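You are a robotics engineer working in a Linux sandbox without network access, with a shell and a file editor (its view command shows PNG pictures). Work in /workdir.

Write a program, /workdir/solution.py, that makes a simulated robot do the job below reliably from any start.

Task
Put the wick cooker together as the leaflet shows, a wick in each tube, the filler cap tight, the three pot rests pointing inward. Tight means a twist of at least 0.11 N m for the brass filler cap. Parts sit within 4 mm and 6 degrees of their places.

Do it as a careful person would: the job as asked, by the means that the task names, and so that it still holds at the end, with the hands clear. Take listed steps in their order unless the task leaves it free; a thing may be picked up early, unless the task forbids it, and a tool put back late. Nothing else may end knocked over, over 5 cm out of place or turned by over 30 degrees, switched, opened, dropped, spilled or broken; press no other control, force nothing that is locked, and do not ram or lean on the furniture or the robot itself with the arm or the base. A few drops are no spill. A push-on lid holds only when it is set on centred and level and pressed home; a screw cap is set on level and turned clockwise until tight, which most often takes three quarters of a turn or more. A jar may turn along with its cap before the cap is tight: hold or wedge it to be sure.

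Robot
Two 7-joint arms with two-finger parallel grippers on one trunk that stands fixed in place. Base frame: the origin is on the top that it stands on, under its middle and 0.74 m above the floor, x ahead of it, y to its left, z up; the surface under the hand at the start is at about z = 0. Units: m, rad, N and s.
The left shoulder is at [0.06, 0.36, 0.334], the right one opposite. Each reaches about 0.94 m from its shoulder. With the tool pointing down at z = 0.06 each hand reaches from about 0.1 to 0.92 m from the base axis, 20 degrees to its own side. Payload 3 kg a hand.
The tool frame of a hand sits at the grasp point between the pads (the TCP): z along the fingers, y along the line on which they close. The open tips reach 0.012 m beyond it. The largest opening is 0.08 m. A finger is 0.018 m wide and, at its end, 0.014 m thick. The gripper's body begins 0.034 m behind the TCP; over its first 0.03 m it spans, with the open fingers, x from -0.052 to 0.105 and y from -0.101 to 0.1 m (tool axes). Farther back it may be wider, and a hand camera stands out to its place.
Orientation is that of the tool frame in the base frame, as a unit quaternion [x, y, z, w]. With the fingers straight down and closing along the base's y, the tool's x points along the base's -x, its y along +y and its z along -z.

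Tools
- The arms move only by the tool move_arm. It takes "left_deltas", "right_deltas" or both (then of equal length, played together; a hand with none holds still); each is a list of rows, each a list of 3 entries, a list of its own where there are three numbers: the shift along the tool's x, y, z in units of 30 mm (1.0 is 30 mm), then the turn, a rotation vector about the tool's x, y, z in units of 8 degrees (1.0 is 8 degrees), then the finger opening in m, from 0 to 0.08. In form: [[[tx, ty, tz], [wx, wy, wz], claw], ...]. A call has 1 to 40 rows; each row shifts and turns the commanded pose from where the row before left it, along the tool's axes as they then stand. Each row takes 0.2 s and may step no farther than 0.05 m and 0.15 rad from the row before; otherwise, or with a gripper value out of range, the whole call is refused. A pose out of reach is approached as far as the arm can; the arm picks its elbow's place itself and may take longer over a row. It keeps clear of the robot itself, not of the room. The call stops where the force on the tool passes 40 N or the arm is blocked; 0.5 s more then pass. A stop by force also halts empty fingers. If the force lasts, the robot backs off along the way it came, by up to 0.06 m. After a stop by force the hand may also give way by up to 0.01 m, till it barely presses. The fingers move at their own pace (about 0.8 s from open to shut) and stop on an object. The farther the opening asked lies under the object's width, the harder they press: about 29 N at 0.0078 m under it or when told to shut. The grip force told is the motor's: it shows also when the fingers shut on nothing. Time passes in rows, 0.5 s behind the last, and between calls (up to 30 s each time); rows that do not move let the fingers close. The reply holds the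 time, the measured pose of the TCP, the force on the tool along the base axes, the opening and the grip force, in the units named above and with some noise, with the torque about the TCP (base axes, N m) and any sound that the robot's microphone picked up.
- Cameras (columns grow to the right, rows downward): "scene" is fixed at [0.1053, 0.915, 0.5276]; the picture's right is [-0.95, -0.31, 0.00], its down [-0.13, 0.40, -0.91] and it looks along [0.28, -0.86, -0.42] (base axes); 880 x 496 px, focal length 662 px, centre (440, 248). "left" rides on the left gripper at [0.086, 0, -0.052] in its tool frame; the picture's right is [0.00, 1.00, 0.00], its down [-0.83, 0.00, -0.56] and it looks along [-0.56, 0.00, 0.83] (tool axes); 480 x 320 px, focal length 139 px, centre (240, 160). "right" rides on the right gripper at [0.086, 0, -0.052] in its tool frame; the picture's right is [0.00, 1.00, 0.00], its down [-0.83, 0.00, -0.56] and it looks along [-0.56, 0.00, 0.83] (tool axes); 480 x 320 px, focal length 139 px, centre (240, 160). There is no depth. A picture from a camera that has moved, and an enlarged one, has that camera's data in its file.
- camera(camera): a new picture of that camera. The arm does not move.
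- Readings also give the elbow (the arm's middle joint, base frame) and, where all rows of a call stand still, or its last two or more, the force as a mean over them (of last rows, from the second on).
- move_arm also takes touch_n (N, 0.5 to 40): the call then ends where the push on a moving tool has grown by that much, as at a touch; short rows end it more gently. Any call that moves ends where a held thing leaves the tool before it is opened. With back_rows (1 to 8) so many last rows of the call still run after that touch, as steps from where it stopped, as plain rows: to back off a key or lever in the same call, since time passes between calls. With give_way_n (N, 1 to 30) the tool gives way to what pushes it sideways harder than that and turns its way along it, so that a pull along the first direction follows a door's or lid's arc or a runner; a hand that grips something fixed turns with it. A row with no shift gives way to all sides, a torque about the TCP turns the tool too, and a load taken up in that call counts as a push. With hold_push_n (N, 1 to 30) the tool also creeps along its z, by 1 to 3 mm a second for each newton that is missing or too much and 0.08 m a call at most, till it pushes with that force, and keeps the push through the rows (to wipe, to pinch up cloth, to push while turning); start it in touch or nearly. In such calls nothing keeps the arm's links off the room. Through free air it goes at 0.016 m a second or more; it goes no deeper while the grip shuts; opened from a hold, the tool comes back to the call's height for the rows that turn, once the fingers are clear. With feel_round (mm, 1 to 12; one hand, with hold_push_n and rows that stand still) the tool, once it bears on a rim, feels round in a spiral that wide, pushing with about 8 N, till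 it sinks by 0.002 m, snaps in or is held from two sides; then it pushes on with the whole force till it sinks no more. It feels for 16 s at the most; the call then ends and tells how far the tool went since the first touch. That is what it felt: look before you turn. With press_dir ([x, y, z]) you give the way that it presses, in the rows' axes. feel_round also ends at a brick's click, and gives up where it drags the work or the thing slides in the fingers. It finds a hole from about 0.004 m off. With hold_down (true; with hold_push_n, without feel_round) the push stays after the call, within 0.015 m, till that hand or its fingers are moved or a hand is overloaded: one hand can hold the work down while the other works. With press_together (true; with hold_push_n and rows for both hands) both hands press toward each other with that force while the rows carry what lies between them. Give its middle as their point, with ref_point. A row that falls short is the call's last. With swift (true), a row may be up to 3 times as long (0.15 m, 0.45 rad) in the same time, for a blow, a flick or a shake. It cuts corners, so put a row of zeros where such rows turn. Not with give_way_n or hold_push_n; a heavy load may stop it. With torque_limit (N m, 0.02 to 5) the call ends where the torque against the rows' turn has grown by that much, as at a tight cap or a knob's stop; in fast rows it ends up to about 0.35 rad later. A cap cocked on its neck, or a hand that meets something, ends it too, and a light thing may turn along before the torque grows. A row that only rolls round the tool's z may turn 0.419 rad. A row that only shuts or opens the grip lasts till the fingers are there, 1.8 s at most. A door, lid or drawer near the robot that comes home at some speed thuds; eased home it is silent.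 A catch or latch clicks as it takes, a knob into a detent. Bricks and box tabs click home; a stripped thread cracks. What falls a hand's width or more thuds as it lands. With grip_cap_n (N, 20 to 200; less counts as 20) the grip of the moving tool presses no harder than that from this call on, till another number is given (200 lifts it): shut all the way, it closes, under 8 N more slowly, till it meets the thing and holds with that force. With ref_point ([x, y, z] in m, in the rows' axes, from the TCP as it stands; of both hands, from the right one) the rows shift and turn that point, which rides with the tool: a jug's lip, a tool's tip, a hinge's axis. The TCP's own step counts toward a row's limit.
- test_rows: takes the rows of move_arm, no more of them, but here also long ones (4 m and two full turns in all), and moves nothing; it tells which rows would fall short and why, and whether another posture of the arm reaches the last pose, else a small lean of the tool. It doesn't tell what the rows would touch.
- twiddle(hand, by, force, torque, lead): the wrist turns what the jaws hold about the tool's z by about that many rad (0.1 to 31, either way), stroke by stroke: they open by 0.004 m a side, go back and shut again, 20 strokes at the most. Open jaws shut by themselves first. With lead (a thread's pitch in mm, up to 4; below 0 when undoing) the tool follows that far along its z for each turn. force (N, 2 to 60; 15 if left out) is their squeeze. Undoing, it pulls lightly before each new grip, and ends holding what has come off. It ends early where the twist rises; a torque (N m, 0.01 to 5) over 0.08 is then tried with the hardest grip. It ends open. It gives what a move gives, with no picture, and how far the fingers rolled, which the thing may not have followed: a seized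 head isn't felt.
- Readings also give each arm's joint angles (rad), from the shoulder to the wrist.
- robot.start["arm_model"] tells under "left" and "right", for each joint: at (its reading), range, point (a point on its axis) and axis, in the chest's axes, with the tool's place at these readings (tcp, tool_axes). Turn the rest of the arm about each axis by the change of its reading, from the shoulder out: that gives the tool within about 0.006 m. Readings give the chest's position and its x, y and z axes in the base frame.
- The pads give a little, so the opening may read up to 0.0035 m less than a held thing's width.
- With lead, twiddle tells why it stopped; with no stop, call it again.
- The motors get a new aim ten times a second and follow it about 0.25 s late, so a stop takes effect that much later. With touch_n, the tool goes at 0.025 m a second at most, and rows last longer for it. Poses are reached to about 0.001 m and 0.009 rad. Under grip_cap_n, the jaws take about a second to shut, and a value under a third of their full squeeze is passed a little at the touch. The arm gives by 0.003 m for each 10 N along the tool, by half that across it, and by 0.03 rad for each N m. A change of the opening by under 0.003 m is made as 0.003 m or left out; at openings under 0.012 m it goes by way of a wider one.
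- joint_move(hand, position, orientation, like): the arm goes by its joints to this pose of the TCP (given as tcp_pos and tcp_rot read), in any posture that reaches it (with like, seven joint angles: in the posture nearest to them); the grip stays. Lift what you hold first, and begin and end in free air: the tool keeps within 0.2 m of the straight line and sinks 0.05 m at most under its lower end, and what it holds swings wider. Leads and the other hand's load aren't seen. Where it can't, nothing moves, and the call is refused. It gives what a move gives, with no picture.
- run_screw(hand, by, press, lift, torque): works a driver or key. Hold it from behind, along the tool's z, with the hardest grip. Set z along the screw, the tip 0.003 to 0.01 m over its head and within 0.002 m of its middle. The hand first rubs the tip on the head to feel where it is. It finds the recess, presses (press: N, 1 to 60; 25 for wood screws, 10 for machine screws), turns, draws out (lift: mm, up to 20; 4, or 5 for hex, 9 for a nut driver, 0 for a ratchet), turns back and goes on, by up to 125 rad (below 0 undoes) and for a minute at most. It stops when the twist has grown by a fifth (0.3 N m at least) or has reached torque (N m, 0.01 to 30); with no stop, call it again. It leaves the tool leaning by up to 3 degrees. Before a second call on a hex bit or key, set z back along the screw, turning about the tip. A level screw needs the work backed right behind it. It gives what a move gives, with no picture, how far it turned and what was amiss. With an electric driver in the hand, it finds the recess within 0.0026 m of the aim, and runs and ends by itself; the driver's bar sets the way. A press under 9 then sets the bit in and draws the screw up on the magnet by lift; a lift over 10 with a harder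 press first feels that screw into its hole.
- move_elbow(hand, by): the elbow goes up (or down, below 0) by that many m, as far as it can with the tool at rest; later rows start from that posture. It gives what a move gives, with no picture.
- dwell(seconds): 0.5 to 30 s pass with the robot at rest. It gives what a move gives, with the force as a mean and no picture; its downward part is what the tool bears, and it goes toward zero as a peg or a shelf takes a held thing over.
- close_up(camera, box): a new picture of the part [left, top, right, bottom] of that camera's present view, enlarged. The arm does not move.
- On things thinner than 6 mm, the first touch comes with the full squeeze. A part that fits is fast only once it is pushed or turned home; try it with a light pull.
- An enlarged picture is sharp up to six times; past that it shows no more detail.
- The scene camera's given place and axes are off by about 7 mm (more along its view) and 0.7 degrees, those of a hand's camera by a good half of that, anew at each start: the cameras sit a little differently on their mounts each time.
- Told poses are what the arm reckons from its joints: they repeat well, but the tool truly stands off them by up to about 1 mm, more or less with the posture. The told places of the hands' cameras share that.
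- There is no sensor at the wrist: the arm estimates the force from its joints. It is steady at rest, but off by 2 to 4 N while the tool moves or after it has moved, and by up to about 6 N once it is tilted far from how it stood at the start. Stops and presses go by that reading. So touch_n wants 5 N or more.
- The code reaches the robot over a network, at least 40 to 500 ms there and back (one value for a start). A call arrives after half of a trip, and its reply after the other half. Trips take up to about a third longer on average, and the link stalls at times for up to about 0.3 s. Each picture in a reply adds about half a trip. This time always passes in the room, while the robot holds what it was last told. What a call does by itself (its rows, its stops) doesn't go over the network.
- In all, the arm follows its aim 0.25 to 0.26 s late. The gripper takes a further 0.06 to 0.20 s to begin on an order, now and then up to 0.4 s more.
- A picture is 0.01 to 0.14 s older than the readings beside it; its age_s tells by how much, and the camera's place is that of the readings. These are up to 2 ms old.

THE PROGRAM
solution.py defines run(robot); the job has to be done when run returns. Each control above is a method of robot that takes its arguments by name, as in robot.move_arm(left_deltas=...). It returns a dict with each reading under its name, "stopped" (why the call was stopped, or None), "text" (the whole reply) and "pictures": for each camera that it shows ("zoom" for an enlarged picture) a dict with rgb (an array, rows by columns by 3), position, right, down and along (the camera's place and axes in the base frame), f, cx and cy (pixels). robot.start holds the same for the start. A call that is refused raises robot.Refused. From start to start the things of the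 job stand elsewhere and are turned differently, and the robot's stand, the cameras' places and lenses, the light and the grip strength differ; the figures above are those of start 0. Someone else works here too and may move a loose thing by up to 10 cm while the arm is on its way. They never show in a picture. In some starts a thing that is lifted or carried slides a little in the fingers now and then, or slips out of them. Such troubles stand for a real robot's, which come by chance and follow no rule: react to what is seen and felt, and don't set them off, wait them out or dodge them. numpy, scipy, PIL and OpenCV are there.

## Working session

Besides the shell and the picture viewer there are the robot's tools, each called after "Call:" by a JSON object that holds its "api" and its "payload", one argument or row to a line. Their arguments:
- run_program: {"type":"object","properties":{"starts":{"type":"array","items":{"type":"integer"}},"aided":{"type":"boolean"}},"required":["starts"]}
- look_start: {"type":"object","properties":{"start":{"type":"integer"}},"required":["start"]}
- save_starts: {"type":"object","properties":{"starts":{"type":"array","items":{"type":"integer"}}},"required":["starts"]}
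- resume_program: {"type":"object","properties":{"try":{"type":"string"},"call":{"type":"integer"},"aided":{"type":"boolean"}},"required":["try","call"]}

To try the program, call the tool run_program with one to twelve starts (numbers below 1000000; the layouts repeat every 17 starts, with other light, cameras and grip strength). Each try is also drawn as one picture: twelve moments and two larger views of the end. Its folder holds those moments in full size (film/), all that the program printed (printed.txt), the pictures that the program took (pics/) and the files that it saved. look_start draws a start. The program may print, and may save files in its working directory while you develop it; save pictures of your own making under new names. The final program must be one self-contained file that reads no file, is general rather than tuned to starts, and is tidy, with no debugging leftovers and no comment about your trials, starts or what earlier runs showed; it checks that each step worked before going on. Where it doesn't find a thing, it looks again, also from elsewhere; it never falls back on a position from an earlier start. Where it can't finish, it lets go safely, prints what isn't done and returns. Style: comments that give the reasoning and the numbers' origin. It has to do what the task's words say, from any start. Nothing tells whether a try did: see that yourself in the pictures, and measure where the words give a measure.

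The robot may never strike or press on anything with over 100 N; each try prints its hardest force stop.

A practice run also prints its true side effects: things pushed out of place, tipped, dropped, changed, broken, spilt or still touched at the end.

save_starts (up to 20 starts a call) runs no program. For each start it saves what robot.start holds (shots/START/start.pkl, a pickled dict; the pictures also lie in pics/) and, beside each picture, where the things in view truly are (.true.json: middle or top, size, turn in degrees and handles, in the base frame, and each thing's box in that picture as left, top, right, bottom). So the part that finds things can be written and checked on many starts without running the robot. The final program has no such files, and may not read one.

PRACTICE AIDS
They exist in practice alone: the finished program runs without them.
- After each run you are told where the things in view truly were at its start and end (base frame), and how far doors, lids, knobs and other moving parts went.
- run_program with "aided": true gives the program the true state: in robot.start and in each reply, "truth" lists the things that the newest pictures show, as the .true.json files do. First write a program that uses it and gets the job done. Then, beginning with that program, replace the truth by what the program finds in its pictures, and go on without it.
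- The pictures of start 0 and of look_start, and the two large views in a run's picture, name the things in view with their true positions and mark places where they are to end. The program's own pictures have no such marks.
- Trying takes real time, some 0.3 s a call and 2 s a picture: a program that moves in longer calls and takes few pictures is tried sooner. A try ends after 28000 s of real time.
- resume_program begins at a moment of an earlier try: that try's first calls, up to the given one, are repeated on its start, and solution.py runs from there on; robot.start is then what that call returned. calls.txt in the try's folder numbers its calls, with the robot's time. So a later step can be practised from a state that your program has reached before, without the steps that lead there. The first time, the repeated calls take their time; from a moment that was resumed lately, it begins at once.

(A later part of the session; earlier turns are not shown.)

```bash
cd /workdir; cat src/g_job.py
```

```text
# ----------------------------------------------------------------------------------------------
# The job
# ----------------------------------------------------------------------------------------------
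Handling = namedtuple('Handling', 'name depth wall width opening release entry drop')
# depth: how far the fingertips reach down over the part. wall: the radius at which a part too wide
# for the jaws is pinched by its wall. width: what the jaws then read. opening, release: the jaws before
# and after. entry: the height over its seat at which the part first meets something. drop: the height
# at which it is let go; the shield's is what keeps the inner finger above the wide sleeve's rim.
HANDLING = {
    'cap': Handling('filler cap', .011, 0, .0259, .042, .04, .009, 0),
    'wick': Handling('wick', .02, 0, .0089, .024, .018, .043, .001),
    'narrow': Handling('narrow sleeve', .021, 0, .0573, .076, .066, .066, .001),
    'wide': Handling('wide sleeve', .016, .0484, .003, .02, .008, .085, .001),
    'shield': Handling('wind shield', .0105, .0652, .003, .02, .008, .095, .014),
    'spreader': Handling('flame spreader', .012, 0, .0138, .03, .026, .008, .001),
    'rest': Handling('pot rest', .02, 0, .0052, .025, .016, .03, .001),
}
SLEEVES = ('narrow', 'wide', 'shield')
CAP_LOOSE, CAP_TIGHT = .061, .058  # the height of the cap's foot over the tank's
CAP_TORQUE = .2  # N m: well over the .11 that is asked for, and short of the .3 that turns the tank
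CAP_JAWS = .034  # opened wider, the fingers would graze the tubes as they go round the cap
PROBES = np.array([[0, 0, -.15], [.08, 0, 0]])  # points of the tool by which two poses are compared
SLIDE = .02  # the farthest that a part can slide down in the fingers and still be held
SHOVE_STEP = .008  # less than a holder is wide, so that a foreseen shove cannot skip one
SEEN = .5  # the least share of an outline that counts as seeing the thing


class Step:
    """A step of the leaflet: a kind of part and its seat in the tank's frame."""

    def __init__(self, kind, seat):
        self.kind, self.seat, self.how = kind, seat, HANDLING[kind]
        self.chances = 0  # how many more attempts the present grip on a part gets
        self.part, self.done = None, False  # the part that has been set there; whether it was seen to be right


def leaflet_steps():
    return ([Step('cap', Pose(NECK + CAP_LOOSE * UP))]
            + [Step('wick', Pose(tube + PLATE_TOP * UP)) for tube in TUBES]
            + [Step('narrow', Pose(PLATE_TOP * UP)), Step('wide', Pose(PLATE_TOP * UP)),
               Step('shield', Pose(TANK_TOP * UP)),
               Step('spreader', Pose((PLATE_TOP + .0845 - .008) * UP))]  # its spigot dips 8 mm into the narrow sleeve
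            + [Step('rest', socket.shifted(TANK_TOP * UP)) for socket in SOCKETS])


def opening_for(part, tool):
    """How far the jaws open to go round a part; a lying one may be askew to the 18 mm wide pads."""
    if not part.lies():
        return HANDLING[part.kind].opening
    sine = abs(tool.R[:, 1] @ part.pose.R[:, 2])
    return (part.shape.girth + .018 * sine) / np.sqrt(1 - sine**2) + .009


def spins(kind, fine=False):
    """The turns about its axis that make no difference to a part."""
    degrees = 360 if kind == 'rest' else 3 if fine else 15
    return [Pose(R=turn(UP * angle)) for angle in np.radians(np.arange(0, 360, degrees))]


def grips(kind, fine=False):
    """Ways to hold a standing part: the tool's lean and its pose in the part's frame. Fine ones suit tight spots."""
    how = HANDLING[kind]
    depth = max(how.depth - .005, .007) if fine else how.depth
    leans = np.radians(sorted(np.arange(-48, 49, 8 if fine else 12), key=abs))
    for lean, yaw in product(leans, (0, np.pi) if how.wall or kind == 'rest' else (0,)):
        # The middle of the pads, such that a fingertip's lowest corner is at the wanted depth.
        R = tool_rotation(yaw, lean)
        pads = (SHAPES[kind].height - depth + .007 * np.cos(lean) + .009 * abs(np.sin(lean))) * UP + [0, how.wall, 0]
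        yield lean, Pose(pads - .005 * R[:, 2], R)


def reaching_down(pads, R, lowest):
    """The tool's pose with the pads at this point, or as near to it as the fingertips may go down."""
    tool = Pose(pads - .004 * R[:, 2], R)
    return tool.shifted(max(lowest - tool(corners(FINGER))[:, 2].min(), 0) * UP)


def across(part, lean, skew, ground):
    """Tool poses across a lying part, which leave 36 mm at the end that the fingers lean to for the other hand."""
    depths = np.linspace(.036, part.shape.height - .011, 7)
    for end, depth in product((1,) if part.kind == 'rest' else (1, -1), depths):
        axis = end * part.pose.R[:, 2]
        R = tool_rotation(np.arctan2(axis[1], axis[0]) + skew, np.arcsin(axis[2]) + lean)
        pads = part.middle() + (part.shape.height / 2 - depth) * axis * (-1 if lean < 0 else 1)
        yield reaching_down(pads, R, ground(pads) + .0005)


def tilted(tilts):
    """The tool's axes for all headings. Tilts swing the palm off a tall thing."""
    return [tool_rotation(yaw) @ turn(tilt) for tilt in tilts for yaw in np.radians(np.arange(0, 360, 15))]


def pushes(part, ground):
    """Ways to push a round part from behind: tool poses to begin at, and each stroke with where it leaves the part."""
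    middle, half, axis = part.middle(), part.shape.height / 2, part.pose.R[:, 2]
    ahead, aside = unit(axis * [1, 1, 0]), unit(np.cross(UP, axis))
    for sign, (way, offset) in product((1, -1), ((ahead, 0), (aside, 0), (aside, .7), (aside, -.7))):
        point, way, tools = middle + offset * half * axis, sign * way, []
        for R in tilted([(0, 0, 0), (0, .35, 0), (0, -.35, 0), (.3, 0, 0), (-.3, 0, 0)]):
            tools.append(reaching_down(point, R, ground(point) + .0015))
            while box_gap(FINGER, tools[-1].inverse()(part.skin())) < .004:
                tools[-1] = tools[-1].shifted(-.002 * way)
        # A rod's friction resists a turn as if it acted at about half of its half length.
        moment = np.cross(offset * half * ahead, way)
        spin = moment / (.55 * half)**2
        share = 1 / (1 + spin @ moment)
        yield tools, [[((length + .004) * way, Pose(middle + share * length * way, turn(share * length * spin))
                        @ Pose(-middle) @ part.pose)
                       for length in SHOVE_STEP * np.arange(1, 11) if abs(share * length * spin[2]) < 1]]


def drags(part):
    """The same for a flat part. Under a light press it clings to the rubber fingertips and follows them any way."""
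    points = part.pose(np.linspace(.01, part.shape.height - .01, 4)[:, None] * UP) + part.shape.flat * UP
    tools = []
    for point, R in product(points, tilted([(0, lean, 0) for lean in (0, .35, -.35, .7, -.7)])):
        tips = corners(FINGER) @ R.T
        tools.append(Pose(point - tips[tips[:, 2] < tips[:, 2].min() + .001].mean(0), R))
    ways = heading(np.arctan2(part.pose.R[1, 2], part.pose.R[0, 2]) + np.radians(np.arange(0, 360, 15)))
    yield tools, [[(length * way, part.pose.shifted(length * way)) for length in SHOVE_STEP * np.arange(1, 21)]
                  for way in ways]


def meeting_poses(taker, towards, y):
    """Poses for a hand that holds a part out to the other one, whose tool frame it has at `taker`.

    Together the hands form a V that points down, or ahead and down.
    """
    def axes(middle, side):
        return np.c_[middle, side, np.cross(middle, side)]

    own = axes(unit(UP + taker.R[:, 2]), unit(UP - taker.R[:, 2]))
    return [Pose([x, y, .26], turn([0, -pitch, 0]) @ turn([roll, 0, 0]) @ axes(-UP, [0, towards, 0]) @ own.T)
            for x, pitch, roll in product((.42, .46, .5), (0, .3, .6), (0, .25, -.25))]


def centred(part, tool, width):
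    """The part's pose in the tool's frame, once the pads have moved it to their middle and set it square."""
    hold, grip = tool.inverse() @ part.pose, part.pose.inverse() @ tool
    side = unit(grip.R[:, 1] * ([1, 1, 0] if part.kind != 'rest' else [1, 0, 0] if width > .008 else [0, 1, 0]))
    anchor = grip.p - side * (grip.p @ side - np.copysign(HANDLING[part.kind].wall, grip.p @ side))
    sine = np.cross(hold.R @ side, [0, 1, 0])
    R = turn(unit(sine) * np.arcsin(np.linalg.norm(sine))) @ hold.R
    return Pose(hold(anchor) * [1, 0, 1] - R @ anchor, R)


def way_out(part):
    """From a grip on the part to where the open fingers are clear of it."""
    return (part.shape.flat + .025) * UP if part.lies() else (HANDLING[part.kind].depth + .015) * part.pose.R[:, 2]


def framing(part, margin=.012):
    return around(part.pose, part.shape.radius + margin, -margin / 2, part.shape.height + margin / 2)


def retry(times, action, *arguments):
    for attempt in range(times):
        try:
            return action(*arguments)
        except Trouble as trouble:
            if attempt == times - 1:
                raise
            print('Trying again: %s.' % trouble)


class Job:
    def __init__(self, robot):
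        self.arms = [Arm(robot, side) for side in ('right', 'left')]
        self.bench = Bench(self.arms)
        self.steps = leaflet_steps()
        self.failures = []  # an arm's side and a tool pose that it did not get to
        self.dead_ends = []  # where parts were believed to be, but could not be taken
        self.dice = np.random.default_rng(0)

    # Getting to know the place ----------------------------------------------------------------
    def get_ready(self):
        for arm in self.arms:
            arm.go(arm.aim.shifted(max(.34 - arm.aim.p[2], 0) * UP))
        self.find_board()
        for arm in self.arms:
            retry(4, self.calibrate, arm)
        retry(3, self.find_tank)
        for patch in self.patches():
            if any(self.missing(kind) for kind in HANDLING):
                self.scan(patch)
        if not self.missing('rest'):
            self.bench.floor = TALLEST_LOOSE

    def find_board(self):
        bench, views = self.bench, []
        for x, lean in ((.42, -.4), (.5, -.6), (.36, -.1), (.46, -.2)):
            for arm in self.arms:
                with suppress(Trouble):
                    bench.travel(arm, Pose([x, .75 * arm.pivots[0][1], .34], tool_rotation(0, lean)))
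                    view = arm.picture()
                    arm.cast = colour_cast(view)
                    views.append(view)
            if len({view.arm for view in views}) == 2:
                chart = Chart(views, [.35, 0], [.4, .8], .004)
                board, tank = next(guesses('board', chart, 1), None), next(guesses('tank', chart, 1), None)
                if board and tank:
                    bench.board, bench.tank = Fit(board, views, [.01, .01, 0, 0, 0, .03]).search(.01).pose(), tank
                    return
        raise Trouble('the board with the tank was not found')

    def calibrate(self, arm):
        """A camera sits up to a centimetre off its told place; the tank's tubes serve to measure that."""
        tank = self.bench.tank
        views = self.bench.look(arm, framing(tank, .03), .22)
        mouths = sight_tubes(views[0], tank.pose.p) if views else []
        if len(mouths) < 6:
            self.guess_tank(arm)
            raise Trouble('the tubes could not be made out')
        tank.pose = Pose(np.r_[mouths.mean(0)[:2], BOARD_TOP])
        views = self.bench.look(arm, around(tank.pose, .072, TUBE_TOP, TUBE_TOP), .15, 5)
        arm.mount, tank.pose = solve_mount(views, tank.pose.p)

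    def guess_tank(self, arm):
        tank = self.bench.tank
        views = self.bench.look(arm, framing(tank, .11), .3, 2)
        guess = next(guesses('tank', Chart(views, tank.pose.p, .25), 1), None) if views else None
        if not guess:
            raise Trouble('the tank was not found')
        self.bench.move_tank(Pose(guess.pose.p, tank.pose.R))

    def find_tank(self):
        """Find the tank and the way it is turned afresh, with a free hand."""
        bench = self.bench
        arm = min(self.arms, key=lambda arm: (bool(arm.load), np.linalg.norm(arm.tool.p - bench.tank.pose.p)))
        views = bench.look(arm, framing(bench.tank), .22, 3)
        guess = next(guesses('tank', Chart(views, bench.tank.pose.p, .14), 1), None) if views else None
        fit = guess and turn_tank(guess, views, bench.mounted())
        if not fit or fit.support < SEEN:
            self.guess_tank(arm)
            raise Trouble('the tank could not be made out')
        bench.move_tank(fit.pose())

    def see_tank(self, views):
        """Measure the tank in new views: it stands loose, and any touch may have shifted it."""
        bench = self.bench
        fit = Fit(bench.tank, views, [.002, .002, .0002, 0, 0, .01], others=bench.things()).search(.002)
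        if fit.support < SEEN:
            retry(3, self.find_tank)
            raise Trouble('the tank was not where it had been')
        bench.move_tank(fit.pose())

    def missing(self, kind):
        return sum(step.kind == kind for step in self.steps) - sum(part.kind == kind for part in self.bench.things())

    def patches(self):
        """Places to look at: the board's halves first, then its parts and surroundings more closely."""
        spots = [(-.03, -.24), (-.03, .25), (.03, -.22), (0, .2), (0, .42), (0, -.42), (0, 0)]
        return [self.bench.board([x, y, 0]) for x, y in spots + [(-.2, y) for y in (-.2, .2, 0, -.42, .42)]]

    def scan(self, middle, radius=.22, fallen=None, subject=None):
        """Look over a patch of the bench for whatever is missing; of the kind `fallen` also in odd places."""
        bench = self.bench
        arm = max(self.arms, key=lambda arm: (not arm.load, len(bench.viewpoints(arm, middle, .33)[0])))
        views = bench.look(arm, around(Pose(middle), radius, 0, .06), .33, 3, subject)
        if len(views) < 2:
            return
        chart = Chart(views, middle, radius + .08)
        for kind in filter(self.missing, HANDLING):
            for guess in guesses(kind, chart, 12):
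                taken = any(np.linalg.norm((guess.pose.p - thing.pose.p)[:2]) < (.1 if thing is bench.tank else .02)
                            for thing in bench.things())
                if self.missing(kind) and not taken and not self.suspect(guess):
                    fit = locate(guess, views, bench.things(), bench.ground)
                    if fit.support > (.65 if kind == 'rest' else SEEN):  # a rest's leg matches any upright edge
                        bench.parts.append(Part(kind, fit.pose()))
                        if kind in ('wick', 'rest'):  # their holders stay behind
                            bench.holders = np.r_[bench.holders, around(Pose(fit.pose().p), .01, .015, .026)]
        if fallen and self.missing(fallen):
            self.find_fallen(fallen, chart)

    def find_fallen(self, kind, chart):
        """A part that has fallen may lie on its side, or stand on the tank or on what is mounted there."""
        bench, eyes = self.bench, [view.camera().p for view in chart.views]
        rough = list(lying_guesses(kind, chart, 6)) if kind in FALLS_AS else []
< truncated lines 280-544 >
...=2 * TOUCH)
        elif arm.probe(start) < .002:
            arm.probe(start.shifted(stroke))
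        part.pose = pose if np.linalg.norm((arm.tool.p - start.p - stroke)[:2]) < .02 else part.pose
        arm.go(arm.aim.shifted(.06 * UP - .002 * unit(stroke)), .008)

    def plan_meeting(self, giver, taker, step):
        """The giver's pose and the taker's grip that leave both arms the most room."""
        y = self.bench.tank.pose.p[1]
        y += np.copysign(.18, giver.tool.p[1] - y)  # beside the tank, so that nothing could fall into it
        options = []
        for lean, grip in grips(step.kind):
            grip = max((spin @ grip for spin in spins(step.kind)), key=lambda grip: (giver.hold @ grip).R[2, 0])
            held = giver.hold @ grip
            # The taker's camera points away from the giver, and the hands are at least 80 degrees apart.
            if held.R[2, 0] > -.5 and held.R[2, 2] < .17 and self.at_seat(taker, step, grip)[0]:
                poses = meeting_poses(held, np.sign(taker.pivots[0][1]), y)
                room = np.minimum(giver.postures(poses)[1], taker.postures([pose @ held for pose in poses])[1])
                if room.max() > 0:
                    options.append((min(room.max(), .3) - .3 * abs(lean), poses[room.argmax()], grip))
        if not options:
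            raise Trouble('the other hand could not take the %s over' % step.how.name)
        return max(options, key=lambda option: option[0])[1:]

    def hand_over(self, giver, step):
        """Let the other hand take a fallen part by its top, as if it stood."""
        bench, part, how, taker = self.bench, giver.load, step.how, self.bench.other(giver)
        bench.take_turn(giver)
        part.pose = giver.tool @ giver.hold
        fit = Fit(part, [giver.picture(framing(part, .02))], [.003, .0005, .002, .05, .15, .03], giver.tool).search()
        if fit.support < SEEN:
            raise Trouble('the %s cannot be made out in the fingers' % how.name)
        giver.hold = giver.tool.inverse() @ fit.pose()
        meeting, grip = self.plan_meeting(giver, taker, step)
        taker.set_jaw(how.opening)
        bench.travel(giver, meeting)
        part.pose = giver.tool @ giver.hold
        out = .05 * part.pose.R[:, 2]
        bench.travel(taker, (part.pose @ grip).shifted(out))
        try:
            views = [giver.picture(framing(part, .025)), taker.picture(framing(part, .025))]
            fit = Fit(part, views, [.003, .002, .003, .03, .3, .03], giver.tool @ Pose([0, 0, .008]))
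            for angle in sorted(np.arange(-.8, .81, .05), key=abs):  # it may have swung about the line between the pads
                fit.descend(np.r_[0, 0, 0, 0, angle, 0], .004)
            part.pose = fit.pose()
            giver.hold = giver.tool.inverse() @ part.pose
            if abs(fit.change[4]) > .2:
                raise Trouble('the %s has swung in the fingers' % how.name)
            taker.go((part.pose @ grip).shifted(out))
            if taker.probe(part.pose @ grip) > .003 or abs(taker.set_jaw(0) - how.width) > .0016:
                raise Trouble('the other hand did not get hold of the %s' % how.name)
        except Trouble:
            taker.set_jaw(how.opening)
            taker.go(taker.aim.shifted(out))
            raise
        giver.load = None
        taker.take(part, centred(part, taker.tool, taker.width), None)
        step.chances = 2
        giver.set_jaw(giver.grip + .016)
        giver.go(giver.aim.shifted(-.08 * giver.aim.R[:, 2]))
        return taker

    def measure_load(self, arm):
        """See how the part now sits in the fingers. It can slide down or swing there, but it hardly moves sideways."""
        others = [thing for thing in self.bench.things() if thing is not arm.load]
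        part, jaws = Part(arm.load.kind, arm.tool @ arm.hold), arm.tool.R[:, 1]
        level = unit(np.cross(jaws, UP))
        frame = Pose(arm.tool.p, np.c_[level, jaws, np.cross(level, jaws)])
        slack = np.array([.0003, .0003, .003, .015, .06, .02])
        if part.kind == 'rest':
            views = [arm.picture(np.array([end - 1.3 * way, end + 1.3 * way]))
                     for end, way in rest_ends(part, arm.tool(arm.eye.p))]
            part.pose = rest_by_ends(part, views, slack, frame)
            slack *= [0, 1, 0, 1, 0, 1]
        else:
            views = [arm.picture(framing(part, .008))]
            if part.kind == 'wick':  # its far end tells most about its swing
                views.append(arm.picture(around(part.pose, .02, -.02, .02)))
        fit = Fit(part, views, slack, frame, others).search(.003)
        if fit.support < SEEN:
            raise Trouble('the %s cannot be made out in the fingers' % HANDLING[part.kind].name)
        arm.hold = arm.tool.inverse() @ fit.pose()

    def line_up(self, arm, step, seat):
        """Bring the load to this pose in the tank's frame, with both measured by the same camera."""
        tank = self.bench.tank
        for _ in range(3):
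            self.measure_load(arm)
            views = [arm.picture(framing(tank, .004))]
            if step.kind in ('cap', 'wick', 'rest'):
                views.append(arm.picture(around(tank.pose @ step.seat, .03, 0, step.how.entry)))
            self.see_tank(views)
            goal = tank.pose @ seat @ arm.hold.inverse()
            mend = arm.aim.inverse() @ goal
            arm.go(goal, .005)
            if np.linalg.norm(mend.p) < .003 and np.linalg.norm(rotvec_of(mend.R)) < .03:
                return

    def beside_socket(self, arm, step, short):
        """A rest stands as high beside its socket as in it, but there its leg shows down to the foot."""
        pose, inside = (arm.tool @ arm.hold).shifted(-short * UP), step.how.entry - step.how.drop
        view = arm.picture(around(pose, .02, -.01, .06))
        facing = np.clip(pose.inverse()(view.camera().p), [-.006, -.0025, 0], [.006, .0025, 0])
        end = strip_end(view, pose(facing + (inside + .02) * UP), pose(facing - .015 * UP))
        return end is not None and pose.inverse()(end)[2] < inside / 3

    def insert(self, arm, step, seat):
        """From high over the seat, lower the load till it may be let go."""
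        how, high, low = step.how, self.clear_height(step), step.how.entry + SLIDE

        def level(height):
            goal = self.bench.tank.pose @ seat.shifted(height * UP) @ arm.hold.inverse()
            return arm.aim.shifted((goal.p - arm.aim.p) * UP)

        self.line_up(arm, step, seat.shifted(high * UP))
        if high > low + .03 and arm.probe(level(low)) < .003:
            self.line_up(arm, step, seat.shifted(low * UP))
        short = arm.probe(level(how.drop))
        # A wick or a rest that stops this near to the bottom of its hole has only slid in the fingers.
        play = SLIDE if step.kind in ('wick', 'rest') else .003
        if play < short < how.entry + play and step.kind not in SLEEVES:  # on the hole's rim
            arm.feel_round()
            short = arm.probe(level(how.drop))
        if short > play or step.kind == 'rest' and self.beside_socket(arm, step, short):
            # To the camera a long slide looks like a swing, but the height at which the rim was met tells it.
            early = np.clip(short + how.drop - how.entry, 0, play + .005)
            arm.hold = arm.tool.inverse() @ (arm.tool @ arm.hold).shifted(-early * UP)
            arm.go(level(high), .008)
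            raise Trouble('the %s did not go into its seat' % how.name)

    def place(self, arm, step):
        bench, part, how = self.bench, arm.load, step.how
        bench.take_turn(arm)
        pose, _ = self.at_seat(arm, step, arm.hold.inverse())
        if not pose:
            raise Trouble('the seat of the %s cannot be reached with this grip' % how.name)
        seat = Pose(step.seat.p, (bench.tank.pose.inverse() @ pose @ arm.hold).R)
        bench.travel(arm, pose.shifted((self.clear_height(step) - how.drop) * UP))
        with suppress(Slip):  # what slips out right over its seat may well drop into it
            self.insert(arm, step, seat)
        arm.load, step.part = None, part
        arm.set_jaw(how.release)
        part.seat, part.pose, part.lost = seat, bench.tank.pose @ seat, False
        arm.go(arm.aim.shifted((how.depth + .025) * UP), .008)

    def open_ground(self, arm):
        """A tool pose that lowers the load onto the board, as far as can be from all else."""
        bench = self.bench
        spots = bench.board([[x, y, BOARD_TOP] for x, y in product((-.08, -.04, 0, .04), np.arange(-.3, .31, .03))])
        room = KDTree(bench.obstacles(arm.load)[:, :2]).query(spots[:, :2])[0]
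        reach, opening = max(arm.hold(arm.load.shape.skin)[:, 2].max(), .013), HANDLING[arm.load.kind].release
        for spot in spots[np.argsort(-room)[:20]]:
            poses = [Pose(spot + reach * UP, tool_rotation(yaw)) for yaw in np.radians(np.arange(0, 360, 15))]
            pose, _ = self.easiest(arm, arm.load, poses, opening, np.linspace(0, .06 * UP, 3), spot[None])
            if pose:
                return pose
        raise Trouble('there is no room to set the %s down' % HANDLING[arm.load.kind].name)

    def set_down(self, arm):
        """Put the load back where it stood; one that had fallen goes where it is easier to take."""
        part, stood = arm.load, arm.source and not arm.source.lies()
        home = arm.source.pose @ arm.hold.inverse() if stood else self.open_ground(arm)
        self.bench.take_turn(arm)
        self.bench.travel(arm, home.shifted(.05 * UP))
        if arm.probe(home) > .02 and stood:  # on the rim of its holder
            arm.feel_round()
            arm.probe(arm.aim.shifted((home.p - arm.aim.p) * UP))
        arm.load, part.pose, part.lost = None, arm.tool @ arm.hold, True
        arm.set_jaw(HANDLING[part.kind].release)
        arm.go(arm.aim.shifted(.05 * UP), .008)

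    def sits_right(self, part, views):
        """The task allows 4 mm and 6 degrees; a little of that is kept for the error of the measurement."""
        fit = Fit(part, views, [.001, .001, .003, .03, .03, .03], others=self.bench.things()).search(.003)
        off = part.pose.inverse() @ fit.pose()
        middle = part.shape.height / 2 * UP
        shift, lean = np.linalg.norm(off(middle) - middle), np.linalg.norm(swing(off.R[:, 2]))
        return fit.support > SEEN and shift < .0035 and lean < np.radians(5.5)

    def check_seated(self, step, arm):
        """Look from where the hand is, and in doubt from elsewhere. A part that sits wrong counts as loose."""
        bench, part = self.bench, step.part
        if self.sits_right(part, [arm.picture(framing(part))]):
            return
        retry(3, self.find_tank)
        views = bench.look(arm, framing(part, .025), .14 + part.shape.radius, 3, part)
        if not self.sits_right(part, views):
            step.part, step.done, part.seat = None, False, None
            self.confirm(part, views)
            raise Trouble('the %s does not sit in its place' % step.how.name)

    def plan_strokes(self, cap):
        """The arm, the grip on the cap and the widest stroke for which the turning hand clears everything."""
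        # The palm sweeps over the tubes, so the cap is taken near its top.
        grips = [Pose((cap.shape.height + .004) * UP, tool_rotation(yaw)) for yaw in -np.radians(np.arange(0, 360, 10))]
        options = []
        for arm in self.arms:
            joints, room = arm.postures([cap.pose @ grip.shifted((CAP_TIGHT - CAP_LOOSE) * UP) for grip in grips])
            free = (room > .1) & (Clearance(self.bench, arm, CAP_JAWS, cap).gaps(joints).min(1) > .001)
            free &= np.abs(joints[:, 6] - arm.limits[6].mean()) < 2  # near the wrist's limits twiddle takes other ways
            for first in range(len(grips)):
                # 10 degrees are kept before a stroke, and 30 behind it for twiddle's trial of the torque.
                stroke = min(np.radians(10 * (np.argmin(np.roll(free, 1 - first)) - 5)), 2)
                merit = stroke + min(room[first], .4) - .1 * abs(joints[first, 6] - .3)
                options.append((merit, stroke, arm, grips[first]))
        _, stroke, arm, grip = max(options, key=lambda option: option[0])
        if stroke < .15:
            raise Trouble('there is no room to turn the filler cap')
        return arm, grip, stroke

    def tighten(self, cap):
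        """Turn the cap till the torque has been reached twice running, and see that it has sunk home."""
        bench = self.bench
        arm, grip, stroke = self.plan_strokes(cap)
        bench.take_turn(arm)
        arm.set_jaw(CAP_JAWS)
        bench.travel(arm, cap.pose @ grip.shifted(.03 * UP))
        self.see_tank([arm.picture(framing(bench.tank))])
        arm.go(cap.pose @ grip.shifted(.03 * UP))
        if arm.probe(cap.pose @ grip) > .003:
            raise Trouble('the fingers met something on the way to the filler cap')
        turned = proofs = 0
        while proofs < 2 and turned < 20:  # the thread has two turns
            sunk = min(turned / (4 * np.pi), 1) * (CAP_LOOSE - CAP_TIGHT)
            arm.go(cap.pose @ grip.shifted(-sunk * UP))
            rolled, tight = arm.twiddle(stroke, CAP_TORQUE)
            turned, proofs = turned + rolled, proofs + 1 if tight else 0
        arm.go(arm.aim.shifted(.04 * UP), .008)
        cap.seat = Pose(NECK + CAP_TIGHT * UP, cap.seat.R)
        bench.move_tank(bench.tank.pose)
        views = bench.look(arm, framing(cap, .05), .16, 2, cap)
        self.see_tank(views)
        fit = Fit(cap, views, [.0005, .0005, .002, .02, .02, 0], others=bench.things()).search(.003)
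        if proofs < 2 or fit.support < SEEN or fit.change[2] > (CAP_LOOSE - CAP_TIGHT) / 2:
            raise Trouble('the filler cap is not screwed home')

    def mount(self, step):
        """Do a step, from wherever the last attempt left off."""
        if not step.part:
            arm = next((arm for arm in self.arms if arm.load), None) or self.pick(step)
            step.chances -= 1
            if step.chances < 0:
                self.set_down(arm)
                raise Trouble('the %s needs another grip' % step.how.name)
            if arm.source and arm.source.lies():
                arm = self.hand_over(arm, step)
            self.place(arm, step)
            self.check_seated(step, arm)
        if step.kind == 'cap':
            self.tighten(step.part)
        step.done = True


def run(robot):
    job = Job(robot)
    try:
        job.get_ready()
        for step in job.steps:
            retry(12, job.mount, step)
        print('The cooker is put together.')
    except Trouble as trouble:
        left = ', '.join(step.how.name for step in job.steps if not step.done)
        print('Giving up: %s. Not mounted: %s.' % (trouble, left))
    for arm in job.arms:
        with suppress(Trouble):
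            if arm.load:
                retry(2, job.set_down, arm)
            job.bench.park(arm)
```

```bash
cd /workdir; sed -n 275,550p src/g_job.py
```

```text
    def find_fallen(self, kind, chart):
        """A part that has fallen may lie on its side, or stand on the tank or on what is mounted there."""
        bench, eyes = self.bench, [view.camera().p for view in chart.views]
        rough = list(lying_guesses(kind, chart, 6)) if kind in FALLS_AS else []
        if kind != 'rest':
            for base in BOARD_TOP + np.array([TANK_TOP, PLATE_TOP] + [TUBE_TOP, .131, .15] * (kind != 'wick')):
                rough += [guess for guess in guesses(kind, chart, 8, base)
                          if np.linalg.norm((guess.pose.p - bench.tank.pose.p)[:2]) < .11]
        known = np.array([thing.middle() for thing in bench.things() if thing.kind == kind] + [np.full(3, np.inf)])
        fits = [locate(guess, chart.views, bench.things(), bench.ground) for guess in rough
                if bench.hidden(guess.sketch(), eyes).mean() < .5 and not self.suspect(guess)
                and (guess.lies() or np.linalg.norm((known - guess.middle())[:, :2], axis=1).min() > .009)]
        for fit in sorted(fits, key=lambda fit: -fit.support):
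            part = Part(kind, fit.pose())
            colour = stands_out(part, chart.views, bench.things()) if part.lies() else .42
            # Off the board more is asked, above all high up, since a cloth's stripes can match .8 of an outline.
            asked = 1 if bench.ground(part.middle()) else 1.25 + 20 * max(part.middle()[2] - part.shape.girth, 0)
            if fit.support > max(SEEN, asked - colour):
                bench.parts.append(part)
                return

    def suspect(self, guess):
        """The leaflet's drawings match many an outline, and a spot that has failed twice may hold nothing."""
        middle = guess.middle()
        return self.bench.room(middle) < -.003 or sum(np.linalg.norm(middle - end) < .02 for end in self.dead_ends) > 1

    def loose(self, kind):
        return [part for part in self.bench.things() if part.kind == kind and not part.seat]

    def choose(self, step):
        """A loose part for the step, with a plan to take it. What was lost from sight is searched for first."""
        bench, patches = self.bench, self.patches()
        for part in [part for part in bench.parts if part.kind == step.kind and part.lost]:
            bench.parts.remove(part)
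            self.dead_ends.append(part.middle())
            spot = part.middle() * [1, 1, 0]
            self.scan(spot, .15, step.kind, part if part.lies() else None)
            patches.sort(key=lambda patch: np.linalg.norm(patch - spot))
        for patch in patches:
            if not self.loose(step.kind):
                self.scan(patch, .18, step.kind)
        # The nearest part first, but one that lies low is easier to take when the others are gone.
        seat = bench.tank.pose(step.seat.p)
        parts = sorted(self.loose(step.kind), key=lambda part: np.linalg.norm(part.pose.p - seat)
                       + (part.lies() and part.middle()[2] < TANK_TOP))
        for part in parts:
            with suppress(Trouble):
                return part, *self.plan(part, step, self.arms)
        with suppress(Trouble):
            if parts and parts[-1].lies():
                self.shove(parts[-1])
        for part in parts:
            part.lost = True  # shoved, or perhaps seen wrongly
        if not parts:
            self.dead_ends.clear()
        raise Trouble('no %s was found within reach' % step.how.name)

    # Planning ---------------------------------------------------------------------------------
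    def failed(self, arm, pose):
        """How often the arm has failed at this pose, with poses nearby counting in part."""
        return sum(np.exp(-np.sum((pose(PROBES) - failed(PROBES))**2) / .08**2)
                   for side, failed in self.failures if side == arm.side)

    def easiest(self, arm, part, poses, opening, shifts, sight):
        """Of these tool poses at a part, the one with the most room at all `shifts` and the best view, and its cost."""
        bench, clearance = self.bench, Clearance(self.bench, arm, opening, part)
        joints, room = arm.postures([pose.shifted(shift) for shift in shifts for pose in poses])
        joints, room = joints.reshape(len(shifts), -1, 7), room.reshape(len(shifts), -1).min(0)
        # Cloths lie beyond the board's ends, so the hand had better stay low over the board only.
        hull = np.array([bench.board.inverse()(pose(corners(np.r_[BODY, clearance.fingers]))) for pose in poses])
        overhang = np.max(ramp(np.abs(hull[..., 1]), BOARD_HALF[1], .46) * ramp(hull[..., 2], .13, 0), 1)
        hidden = bench.hidden(sight, [pose(arm.eye.p) for pose in poses], part)
        costs = np.where(room > .05, .1 / np.maximum(room, .05) + 2 * overhang + 2 * hidden, np.inf)
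        costs += [4 * self.failed(arm, pose) for pose in poses]
        best, least = None, np.inf
        for index in np.argsort(costs):
            if costs[index] < least and clearance.gaps(joints[:1, index]).min() > -.001:
                fingers, body = clearance.gaps(joints[:, index]).min(0)
                cost = costs[index] + 2 * np.exp(-fingers / .002) + 3 * np.exp(-body / .008)
                if fingers > -.001 and body > .002 and cost < least:
                    best, least = poses[index], cost
        return best, least

    def at_part(self, arm, part, poses):
        opening = opening_for(part, poses[0])
        if opening > OPEN:
            return None, np.inf
        rise = .09 if part.lies() else .04
        return self.easiest(arm, part, poses, opening, np.linspace(0, way_out(part) + rise * UP, 3), part.sketch())

    def at_seat(self, arm, step, grip):
        how = step.how
        placed = Part(step.kind, self.bench.tank.pose @ step.seat.shifted(how.drop * UP))
        poses = [placed.pose @ spin @ grip for spin in spins(step.kind)]
        mouth = around(placed.pose, .004, *2 * [how.entry - how.drop + .002])
        shifts = np.linspace(0, (self.clear_height(step) + .005) * UP, 3)
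        return self.easiest(arm, placed, poses, how.release, shifts, mouth)

    def clear_height(self, step):
        """How high over its seat a part passes over all that is on the tank."""
        tops = [part.seat.p[2] + part.shape.height for part in self.bench.mounted()]
        return max(tops + [TUBE_TOP]) + SLIDE - step.seat.p[2]

    def plan(self, part, step, arms):
        """The arm and the grip that suit both the part's place and its seat, and the tool's pose at the part."""
        best = (self.plan_fallen if part.lies() else self.plan_standing)(part, step, arms)
        if not best:
            raise Trouble('the %s cannot be reached' % step.how.name)
        return best

    def plan_standing(self, part, step, arms):
        best, least = None, np.inf
        for fine in (False, True):
            for (lean, grip), arm in product(grips(part.kind, fine), arms):
                cost = 2.5 * abs(lean) + 1.5 * np.linalg.norm((part.pose.p - arm.pivots[0])[:2]) + .5 * fine
                if cost < least:
                    poses = [part.pose @ spin @ grip for spin in spins(part.kind, fine)]
                    pose, at_part = self.at_part(arm, part, poses)
                    cost += at_part
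                if cost < least:
                    cost += self.at_seat(arm, step, grip)[1]
                if cost < least:
                    best, least = (arm, pose), cost
            if least < 6:  # more means a gap of a few millimetres, or a pose that has failed before
                break
        return best

    def plan_fallen(self, part, step, arms):
        """One hand lifts a fallen part and the other mounts it. Closing pads turn a part that lies askew to them."""
        best, least, ground = None, np.inf, self.bench.ground
        others = self.bench.obstacles(part)
        others = others[np.abs(others[:, 2] - part.middle()[2]) < .025] * [1, 1, 0]
        # For a rest, leaning backwards would put the camera where the other hand's palm needs to be, and a
        # wide turn would sweep its long leg through much.
        leans, widest = ((0, .35), 30) if part.kind == 'rest' else ((0, .35, -.35, -.7), 60)

        def jams(tool):
            square = unit(np.cross(tool.R[:, 1], UP))
            lengths = np.linspace(.002, part.shape.height - .002, 40) - part.pose.inverse()(tool.p)[2]
            axis = tool.p * [1, 1, 0] + lengths[:, None] * square * np.sign(square @ part.pose.R[:, 2])
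            return ball_gap(axis, part.shape.girth / 2 - .002, others) < 0

        for arm in arms:
            taker = self.bench.other(arm)
            at_seat = min(self.at_seat(taker, step, grip)[1] for lean, grip in grips(part.kind) if abs(lean) < .3)
            for lean, skew in product(leans, sorted(np.radians(np.arange(-widest, widest + 1, 15)), key=abs)):
                cost = at_seat + 4 * abs(lean) + 4 * abs(skew)
                poses = [pose for pose in across(part, lean, skew, ground)
                         if cost < least and self.failed(arm, pose) < 1.5 and not jams(pose)]
                pose, at_part = self.at_part(arm, part, poses) if poses else (None, np.inf)
                if cost + at_part < least:
                    best, least, free_end = (arm, pose), cost + at_part, pose.R[:, 0] * (1 if lean < 0 else -1)
        if best and free_end @ part.pose.R[:, 2] < 0:  # both ends are alike: call the free one the top
            part.pose = part.pose @ Pose(part.shape.height * UP, turn([np.pi, 0, 0]))
        return best

    def plan_shove(self, part):
        """The arm, the tool's pose, the stroke and the part's new pose that leave the most room for a grip on it."""
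        bench = self.bench
        feet = [around(Pose(arm.pivots[0] * [1, 1, 0]), .1, .03, .06) for arm in self.arms]
        others = KDTree(np.vstack([bench.obstacles(part)] + feet))
        nearest = min(others.query(part.skin())[0].min() - .001, .006)

        def free(move):
            moved = Part(part.kind, move[1])
            level = bench.ground(moved.middle()) == bench.ground(part.middle())
            return level and others.query(moved.skin())[0].min() > nearest

        def crowding(pose):
            hands = np.array([tool(UNDERSIDE) for tool in across(Part(part.kind, pose), 0, 0, bench.ground)])
            return ramp(np.minimum(others.query(hands)[0], bench.room(hands)), .035, 0).mean(1).min()

        options = []
        for tools, courses in drags(part) if part.kind == 'rest' else pushes(part, bench.ground):
            # Some luck takes part, so that a shove that does not help is not repeated for ever.
            moves = [(20 * crowding(pose) + luck, stroke, pose) for course in courses for luck in [self.dice.random()]
                     for stroke, pose in list(takewhile(free, course))[:0:-2]]
            for arm in self.arms if moves else ():
                joints, room = arm.postures(tools)
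                clear = (room > .05) & (Clearance(bench, arm, 0, part).gaps(joints).min(1) > 0)
                options += [(*move, arm, list(compress(tools, clear))) for move in moves if clear.any()]
        best, least = None, np.inf
        for cost, stroke, pose, arm, tools in sorted(options, key=lambda option: option[0]):
            if cost + 2 < least:
                shifts = np.r_[np.linspace(stroke, 0, 8), np.linspace(.04 * UP, .12 * UP, 3)]
                tool, at_part = self.easiest(arm, part, tools, 0, shifts, part.sketch())
                if cost + at_part < least:
                    best, least = (arm, tool, stroke, pose), cost + at_part
        if not best:
            raise Trouble('there is no room to shift the %s' % HANDLING[part.kind].name)
        return best

    @contextmanager
    def attempt(self, arm, pose):
        """Remember a pose that the arm could not get to, so that the next plan differs."""
        try:
            yield
        except Trouble:
            self.failures.append((arm.side, pose))
            raise

    # Handling ---------------------------------------------------------------------------------
    def confirm(self, part, views):
        """Measure a loose part again. If the newest view does not bear it out, it has been moved."""
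        things, before = self.bench.things(), part.pose
        fit = locate(part, views, things, self.bench.ground, .003)
        part.pose = fit.pose()
        if part.kind != 'rest':  # keep the grip's side, whatever turn about its axis the fit gave the part
            part.pose = Pose(part.pose.p, before.R @ turn(swing(before.R.T @ fit.pose().R[:, 2])))
        newest = Fit(part, views[-1:], [.001] * 3 + [.02] * 3, others=things).descend(np.zeros(6), .0015)
        if min(fit.support, newest.support) < SEEN:
            part.lost = True
            raise Trouble('the %s is not where it was' % HANDLING[part.kind].name)

    def approach(self, arm, part, step, views):
        """Bring the open fingers over the part, adding to the views of it; returns the tool's pose for the grip."""
        for _ in range(3):
            _, grasp = self.plan(part, step, [arm])
            grip = part.pose.inverse() @ grasp
            arm.set_jaw(opening_for(part, grasp))
            with self.attempt(arm, grasp):
                self.bench.travel(arm, grasp.shifted(way_out(part)))
            views.append(arm.picture(framing(part)))
            self.confirm(part, views)
            if np.linalg.norm(rotvec_of(grasp.R.T @ part.pose.R @ grip.R)) < .15:  # else the plan no longer holds
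                return part.pose @ grip
        raise Trouble('the views of the %s do not agree' % step.how.name)

    def pick(self, step):
        part, arm, grasp = self.choose(step)
        count = 2 if part.lies() else 1  # a single view does not tell a lying part's slope
        views = self.bench.look(arm, framing(part), .13 + part.shape.radius, count, part, [grasp(arm.eye.p)])
        if views:
            self.confirm(part, views)
        grasp = self.approach(arm, part, step, views)
        how, out, opening = step.how, way_out(part), arm.jaw
        arm.go(grasp.shifted(out))
        try:
            with self.attempt(arm, grasp):
                deeper = .003 * part.lies()  # the fingertips feel for what it lies on
                short = arm.probe(grasp.shifted(-deeper * UP), .005 - deeper)
                if short > .003 + 1.5 * deeper:
                    raise Trouble('the fingers met something on the way to the %s' % how.name)
                if deeper and short > .001:
                    arm.go(Pose(arm.tool.p + .0005 * UP, arm.aim.R))
                self.confirm(part, views + [arm.picture(framing(part))])
                if not how.width - .002 < arm.set_jaw(0) < (part.shape.girth if part.lies() else how.width) + .0016:
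                    raise Trouble('the jaws read %.4f m on the %s' % (arm.width, how.name))
        except Trouble:
            part.lost = True
            arm.set_jaw(opening)
            arm.go(arm.aim.shifted(out), .01)
            raise
        arm.take(part, centred(part, arm.tool, arm.width), Part(part.kind, part.pose))
        step.chances = 2
        arm.go(arm.aim.shifted(.04 * UP), .008)
        return arm

    def shove(self, part):
        """Shift a fallen part with the shut fingertips out of a spot where the wide palm has no room."""
        arm, start, stroke, pose = self.plan_shove(part)
        self.bench.take_turn(arm)
        arm.set_jaw(0)
        with self.attempt(arm, start):
            self.bench.travel(arm, start.shifted(.05 * UP))
        if part.kind == 'rest':
            if arm.probe(start.shifted(-.01 * UP), .002) < .025:  # iron on a board gives no way, hence slowly
                arm.go(arm.aim.shifted(-.003 * UP))  # the arm's give makes that a press of about 10 N
                arm.probe(arm.aim.shifted(stroke), force=2 * TOUCH)
        elif arm.probe(start) < .002:
            arm.probe(start.shifted(stroke))
        part.pose = pose if np.linalg.norm((arm.tool.p - start.p - stroke)[:2]) < .02 else part.pose
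        arm.go(arm.aim.shifted(.06 * UP - .002 * unit(stroke)), .008)

    def plan_meeting(self, giver, taker, step):
```

```bash
cd /workdir; cat src/f_room.py
```

```text
# ----------------------------------------------------------------------------------------------
# Keeping clear
# ----------------------------------------------------------------------------------------------
# The hand as boxes in the tool frame: from (x, |y|, z) to (x, |y|, z). A finger's y counts from its pad.
FINGER = np.array([[-.009, 0, -.007, .009, .014, .012],
                   [-.011, .001, -.02, .011, .021, -.007],
                   [-.011, .003, -.035, .011, .029, -.02]])
BODY = np.array([[-.022, -.102, -.06, .022, .102, -.034],  # the palm
                 [-.031, -.102, -.11, .031, .102, -.06],
                 [-.035, -.1, -.15, .035, .1, -.11],  # the flange, with its buttons and its cable
                 [-.045, -.03, -.265, .045, .03, -.11],  # the last joint's housing
                 [-.03, -.045, -.265, .03, .045, -.11],
                 [-.054, -.018, -.087, -.03, .018, -.046],  # a box on the back of the hand
                 [.03, -.007, -.105, .085, .007, -.065],  # the camera's stalk
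                 [.075, -.014, -.087, .11, .014, -.049]])  # the camera
UNDERSIDE = np.r_[np.linspace([0, -.1, -.045], [0, .1, -.045], 21), np.linspace([.03, 0, -.07], [.1, 0, -.06], 8)]
FRONT_WALL, RIGHT_WALL = .365, -.585  # from the board's middle, with 15 mm to spare
TALLEST = .14  # a pot rest in its holder
TALLEST_LOOSE = .1  # the wind shield, as the tallest thing that someone may set down elsewhere


def corners(boxes):
    points = np.array([box[[x, y, z]] for box in boxes for x in (0, 3) for y in (1, 4) for z in (2, 5)])
    return np.r_[points, points * [1, -1, 1]]


def box_gap(boxes, points):
    """How far the nearest of these points is from the boxes; below 0 if one is inside."""
    folded = np.c_[points[:, 0], np.abs(points[:, 1]), points[:, 2]][:, None]
    out = np.maximum(boxes[:, :3] - folded, folded - boxes[:, 3:])
    return np.min(np.linalg.norm(np.maximum(out, 0), axis=2) + np.minimum(out.max(2), 0), initial=1.)


def ball_gap(middles, radii, points):
    return np.min(np.linalg.norm(points[:, None] - middles, axis=2) - radii, initial=1.)


class Clearance:
    """How far an arm stays from all else.

    The fingers may touch `target`; nothing may go below `floor`. The other arm is taken to be parked by
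    then, unless this is about a move that begins `now`.
    """

    def __init__(self, bench, arm, opening, target=None, floor=0., now=False):
        self.bench, self.arm, self.floor = bench, arm, floor
        self.fingers, self.hull = FINGER + [0, opening / 2, 0] * 2, corners(BODY)
        self.load = arm.load.shape if arm.load and not target else None
        if self.load:
            self.hull = np.r_[self.hull, around(arm.hold, self.load.radius, 0, self.load.height)]
        other = bench.other(arm)
        idle = other.joints[None] if now else other.postures([bench.parking(other)])[0]
        self.points = np.r_[bench.obstacles(target, arm.load), other.poses(idle)[0](corners(BODY))]
        self.target = target.skin() if target else np.zeros((0, 3))
        self.idle = other.links(idle)[0]
        # Upright cylinders (middle, radius, top): the arms' feet and the trunk's mast.
        self.posts = [(each.pivots[0][:2], *size) for each in bench.arms for size in ((.1, .2), (.07, .33))]
        self.posts.append((np.zeros(2), .06, 2.))

    def room(self, points):
        return np.minimum(points[..., 2] - self.floor, self.bench.room(points))

    def far_gaps(self, joints):
        """For each posture, how far the hand and the arm stay from the walls and from the robot itself."""
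        (p, R), links = self.arm.chain(joints)[2:], self.arm.links(joints)
        outer = np.concatenate([self.hull @ R.transpose(0, 2, 1) + p[:, None], links[:, 5:]], 1)
        x, y, _ = np.moveaxis(self.bench.board.inverse()(outer), -1, 0)
        gaps = [FRONT_WALL - x, y - RIGHT_WALL]
        gaps += [np.maximum(np.linalg.norm(outer[..., :2] - middle, axis=2) - radius, outer[..., 2] - top)
                 for middle, radius, top in self.posts]
        gaps += [np.linalg.norm(outer - links[:, ball, None], axis=2) - ARM_RADII[ball] for ball in range(3)]
        # The robot stops 2 to 4 cm short of its other arm.
        gaps += [np.linalg.norm(outer - middle, axis=2) - radius - .025 for middle, radius in zip(self.idle, ARM_RADII)]
        return np.min(np.minimum.reduce(gaps) - np.r_[np.zeros(len(self.hull)), ARM_RADII[5:]], 1)

    def load_gap(self, points):
        """How far these points of the tool's frame are from a cylinder round what the hand carries."""
        if not self.load:
            return 1.
        x, y, z = self.arm.hold.inverse()(points).T
        return np.min(np.maximum.reduce([np.hypot(x, y) - self.load.radius, -z, z - self.load.height]), initial=1.)

    def gaps(self, joints):
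        """For each posture, the gap of the fingers and that of the rest of the arm with what it carries."""
        tips, radii, gaps = corners(self.fingers), ARM_RADII[-4:], []
        for p, R, wrist in zip(*self.arm.chain(joints)[2:], self.arm.links(joints)[:, -4:]):
            hull = self.hull @ R.T + p
            reached = np.r_[hull, wrist, [p]]
            near = self.points[np.all((self.points > reached.min(0) - .08) & (self.points < reached.max(0) + .08), 1)]
            local = (near - p) @ R
            gaps.append((min(box_gap(self.fingers, local[np.abs(local).max(1) < .11]), self.room(tips @ R.T + p).min()),
                         min(box_gap(BODY, np.r_[local, (self.target - p) @ R]), self.load_gap(local),
                             self.room(hull).min(), ball_gap(wrist, radii, near), np.min(self.room(wrist) - radii))))
        return np.minimum(gaps, self.far_gaps(joints)[:, None] + [1, 0])


class Bench:
    """What is known of the work place, and moves that keep clear of it."""

    def __init__(self, arms):
        self.arms = arms
        self.board = Pose([.36, 0, 0])  # a cautious stand-in until the board has been seen
        self.tank, self.parts = None, []
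        self.holders = np.zeros((0, 3))
        self.floor = TALLEST  # ways across stay above this, since not all below is known

    def other(self, arm):
        return self.arms[arm is self.arms[0]]

    def things(self):
        for arm in self.arms:
            if arm.load:
                arm.load.pose = arm.tool @ arm.hold
        return [part for part in self.parts if not part.lost] + [self.tank] * bool(self.tank)

    def obstacles(self, *but):
        """Points on all that is known to stand about, but for these things."""
        return np.vstack([thing.skin() for thing in self.things() if thing not in but] + [self.holders])

    def room(self, points):
        """The distance of points from the board and from the leaflet, which stands behind it like a tent."""
        x, y, z = np.moveaxis(self.board.inverse()(points), -1, 0)
        board = np.maximum.reduce([np.abs(x) - BOARD_HALF[0], np.abs(y) - BOARD_HALF[1], z - BOARD_TOP])
        return np.minimum(board, np.maximum.reduce([(z - 1.4 * (x - .163)) / 1.72, z - .27, np.abs(y) - .3]))

    def ground(self, point):
        """The height of what a thing at this point would stand on."""
        radius = np.linalg.norm((point - self.tank.pose.p)[:2])
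        on_board = np.all(np.abs(self.board.inverse()(point)[:2]) < BOARD_HALF)
        return BOARD_TOP * on_board + max(TANK_TOP * (radius < .102), PLATE_TOP * (radius < .06))

    def mounted(self):
        return [part for part in self.parts if part.seat]

    def move_tank(self, pose):
        self.tank.pose = pose
        for part in self.mounted():
            part.pose = pose @ part.seat

    def route(self, arm, goal, detours):
        """The lowest way to the goal: straight up, across by the joints, straight down."""
        clearance, ways = Clearance(self, arm, arm.jaw, floor=self.floor, now=True), []
        at_goal = arm.postures([goal])[0][0]
        for detour in detours:
            for height in np.arange(.13, .47, .03):
                stops = [pose.shifted(max(height - pose.p[2], 0) * UP) for pose in [arm.aim] + detour + [goal]]
                joints, room = arm.postures(stops)
                if arm.aim.p[2] >= height:
                    joints[0], room[0] = arm.joints, 1.
                if room.min() > 0 and clearance.gaps(joints[-1:]).min() > -.01:
                    rise, descent = (clearance.far_gaps(np.linspace(low, high, 8))
                                     for low, high in ((arm.joints, joints[0]), (at_goal, joints[-1])))
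                    if rise.min() < min(0, rise[0] - .001) or descent.min() < min(0, descent[0] - .001):
                        continue
                    path = np.vstack([np.linspace(first, last, 14) for first, last in zip(joints, joints[1:])])
                    gaps = clearance.gaps(path).min(1)
                    if gaps.min() > .015:
                        return stops, joints
                    if gaps.min() > min(0, gaps[0] - .001):
                        ways.append((gaps[1:].min() - .01 * height, stops, joints))
        if not ways:
            raise Trouble('there is no clear way for the %s arm' % arm.side)
        return max(ways, key=lambda way: way[0])[1:]  # near a wall or an arm's foot, no way is wide

    def follow(self, arm, stops, joints):
        if stops[0].p[2] > arm.aim.p[2] + .001:
            try:
                arm.go(stops[0])
            except Stop:  # the elbow may have strayed; by the joints it comes back upright
                arm.swing_to(stops[0], joints[0])
        for pose, first, last in zip(stops[1:], joints, joints[1:]):
            # Short swings keep the robot to the path that was checked.
            postures = np.linspace(first, last, int(np.abs(last - first)[:6].max()) + 2)[1:]
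            for waypoint, posture in zip(arm.poses(postures)[:-1] + [pose], postures):
                before = arm.aim, arm.joints
                try:
                    arm.swing_to(waypoint, posture)
                except Stop:
                    arm.swing_to(*before)  # away from whatever may be in the way
                    raise

    def travel(self, arm, goal):
        """Go to a pose anywhere. The robot may refuse a swing that it finds too tight; then go by a wider way."""
        open_air = [Pose([.42, .8 * arm.pivots[0][1], .42], tool_rotation(0))]
        try:
            self.follow(arm, *self.route(arm, goal, [[], open_air]))
        except Refusal:
            self.follow(arm, *self.route(arm, goal, [open_air]))
        if arm.aim.p[2] > goal.p[2] + .001:
            arm.go(goal, .005, touch_n=10.)

    def parking(self, arm):
        """Where an arm waits: high up, and turned such that its wide shoulder points away from the board."""
        yaw = -.5 * np.sign(arm.pivots[0][1])
        return Pose(arm.pivots[0] + .3 * heading(yaw) + .47 * UP, tool_rotation(yaw))

    def park(self, arm):
        if np.linalg.norm(arm.aim.p - self.parking(arm).p) > .02:
            self.travel(arm, self.parking(arm))

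    def take_turn(self, arm):
        self.park(self.other(arm))

    def hidden(self, points, eyes, subject=None):
        """For each eye, the share of these points that things other than the subject hide."""
        hidden = np.zeros((len(eyes), len(points)), bool)
        for thing in self.things():
            if thing is not subject and not any(thing is arm.load for arm in self.arms):
                hidden |= thing.hides(points[None], np.array(eyes)[:, None])
        return hidden.mean(1)

    def viewpoints(self, arm, middle, distance):
        """Tool poses in reach from which the camera has `middle` in sight, clear of the fingertips."""
        poses = []
        # The tool leans back by the first angle; the second is that from the fingers' axis to the line of sight.
        for lean, off_axis in np.radians([(0, 28), (-45, 17)]):
            for yaw in np.radians(np.arange(0, 360, 15)):
                R = tool_rotation(yaw, lean)
                sight = R @ [-np.sin(off_axis), 0, np.cos(off_axis)]
                poses += [Pose(middle - scale * distance * sight - R @ arm.eye.p, R) for scale in (1, 1.25, 1.6)]
        poses = [pose for pose in poses if pose.p[2] > self.floor + .028]
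        joints, room = arm.postures(poses)
        return [pose for pose, spare in zip(poses, room) if spare > .1], joints[room > .1]

    def look(self, arm, points, distance, count=1, subject=None, unlike=()):
        """Pictures of these points from `count` sides, which also differ from the eyes in `unlike`."""
        self.take_turn(arm)
        middle = (points.min(0) + points.max(0)) / 2
        poses, joints = self.viewpoints(arm, middle, distance)
        views, unlike = [], [unit(eye - middle) for eye in unlike]
        if not poses:
            return views
        eyes = np.array([pose(arm.eye.p) for pose in poses])
        steepness = np.array([pose.R[2, 2] for pose in poses])
        cost = 8 * np.linalg.norm(eyes - middle, axis=1) / distance
        if subject:
            cost += 10 * self.hidden(subject.sketch(), eyes, subject)
        clearance, failures = Clearance(self, arm, arm.jaw, floor=self.floor), 0
        while len(views) < count and np.isfinite(cost).any() and failures < 4:
            apart = [np.linalg.norm(unit(eyes - middle) - way, axis=1) for way in unlike]
            apart = np.min(apart + [np.full(len(eyes), .7)], 0)
            # The same wrist angle in every view would leave a camera's mount poorly known.
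            alike = sum(.5 * (np.abs(steepness - view.tool.R[2, 2]) < .05) for view in views)
            best = np.argmin(cost + .5 * np.linalg.norm(joints - arm.joints, axis=1) - 8 * apart + alike)
            cost[best] = np.inf
            if clearance.gaps(joints[best, None]).min() > .016:
                try:
                    self.travel(arm, poses[best])
                except Trouble:
                    failures += 1
                    continue
                views.append(arm.picture(points))
                unlike.append(unit(eyes[best] - middle))
        return views
```

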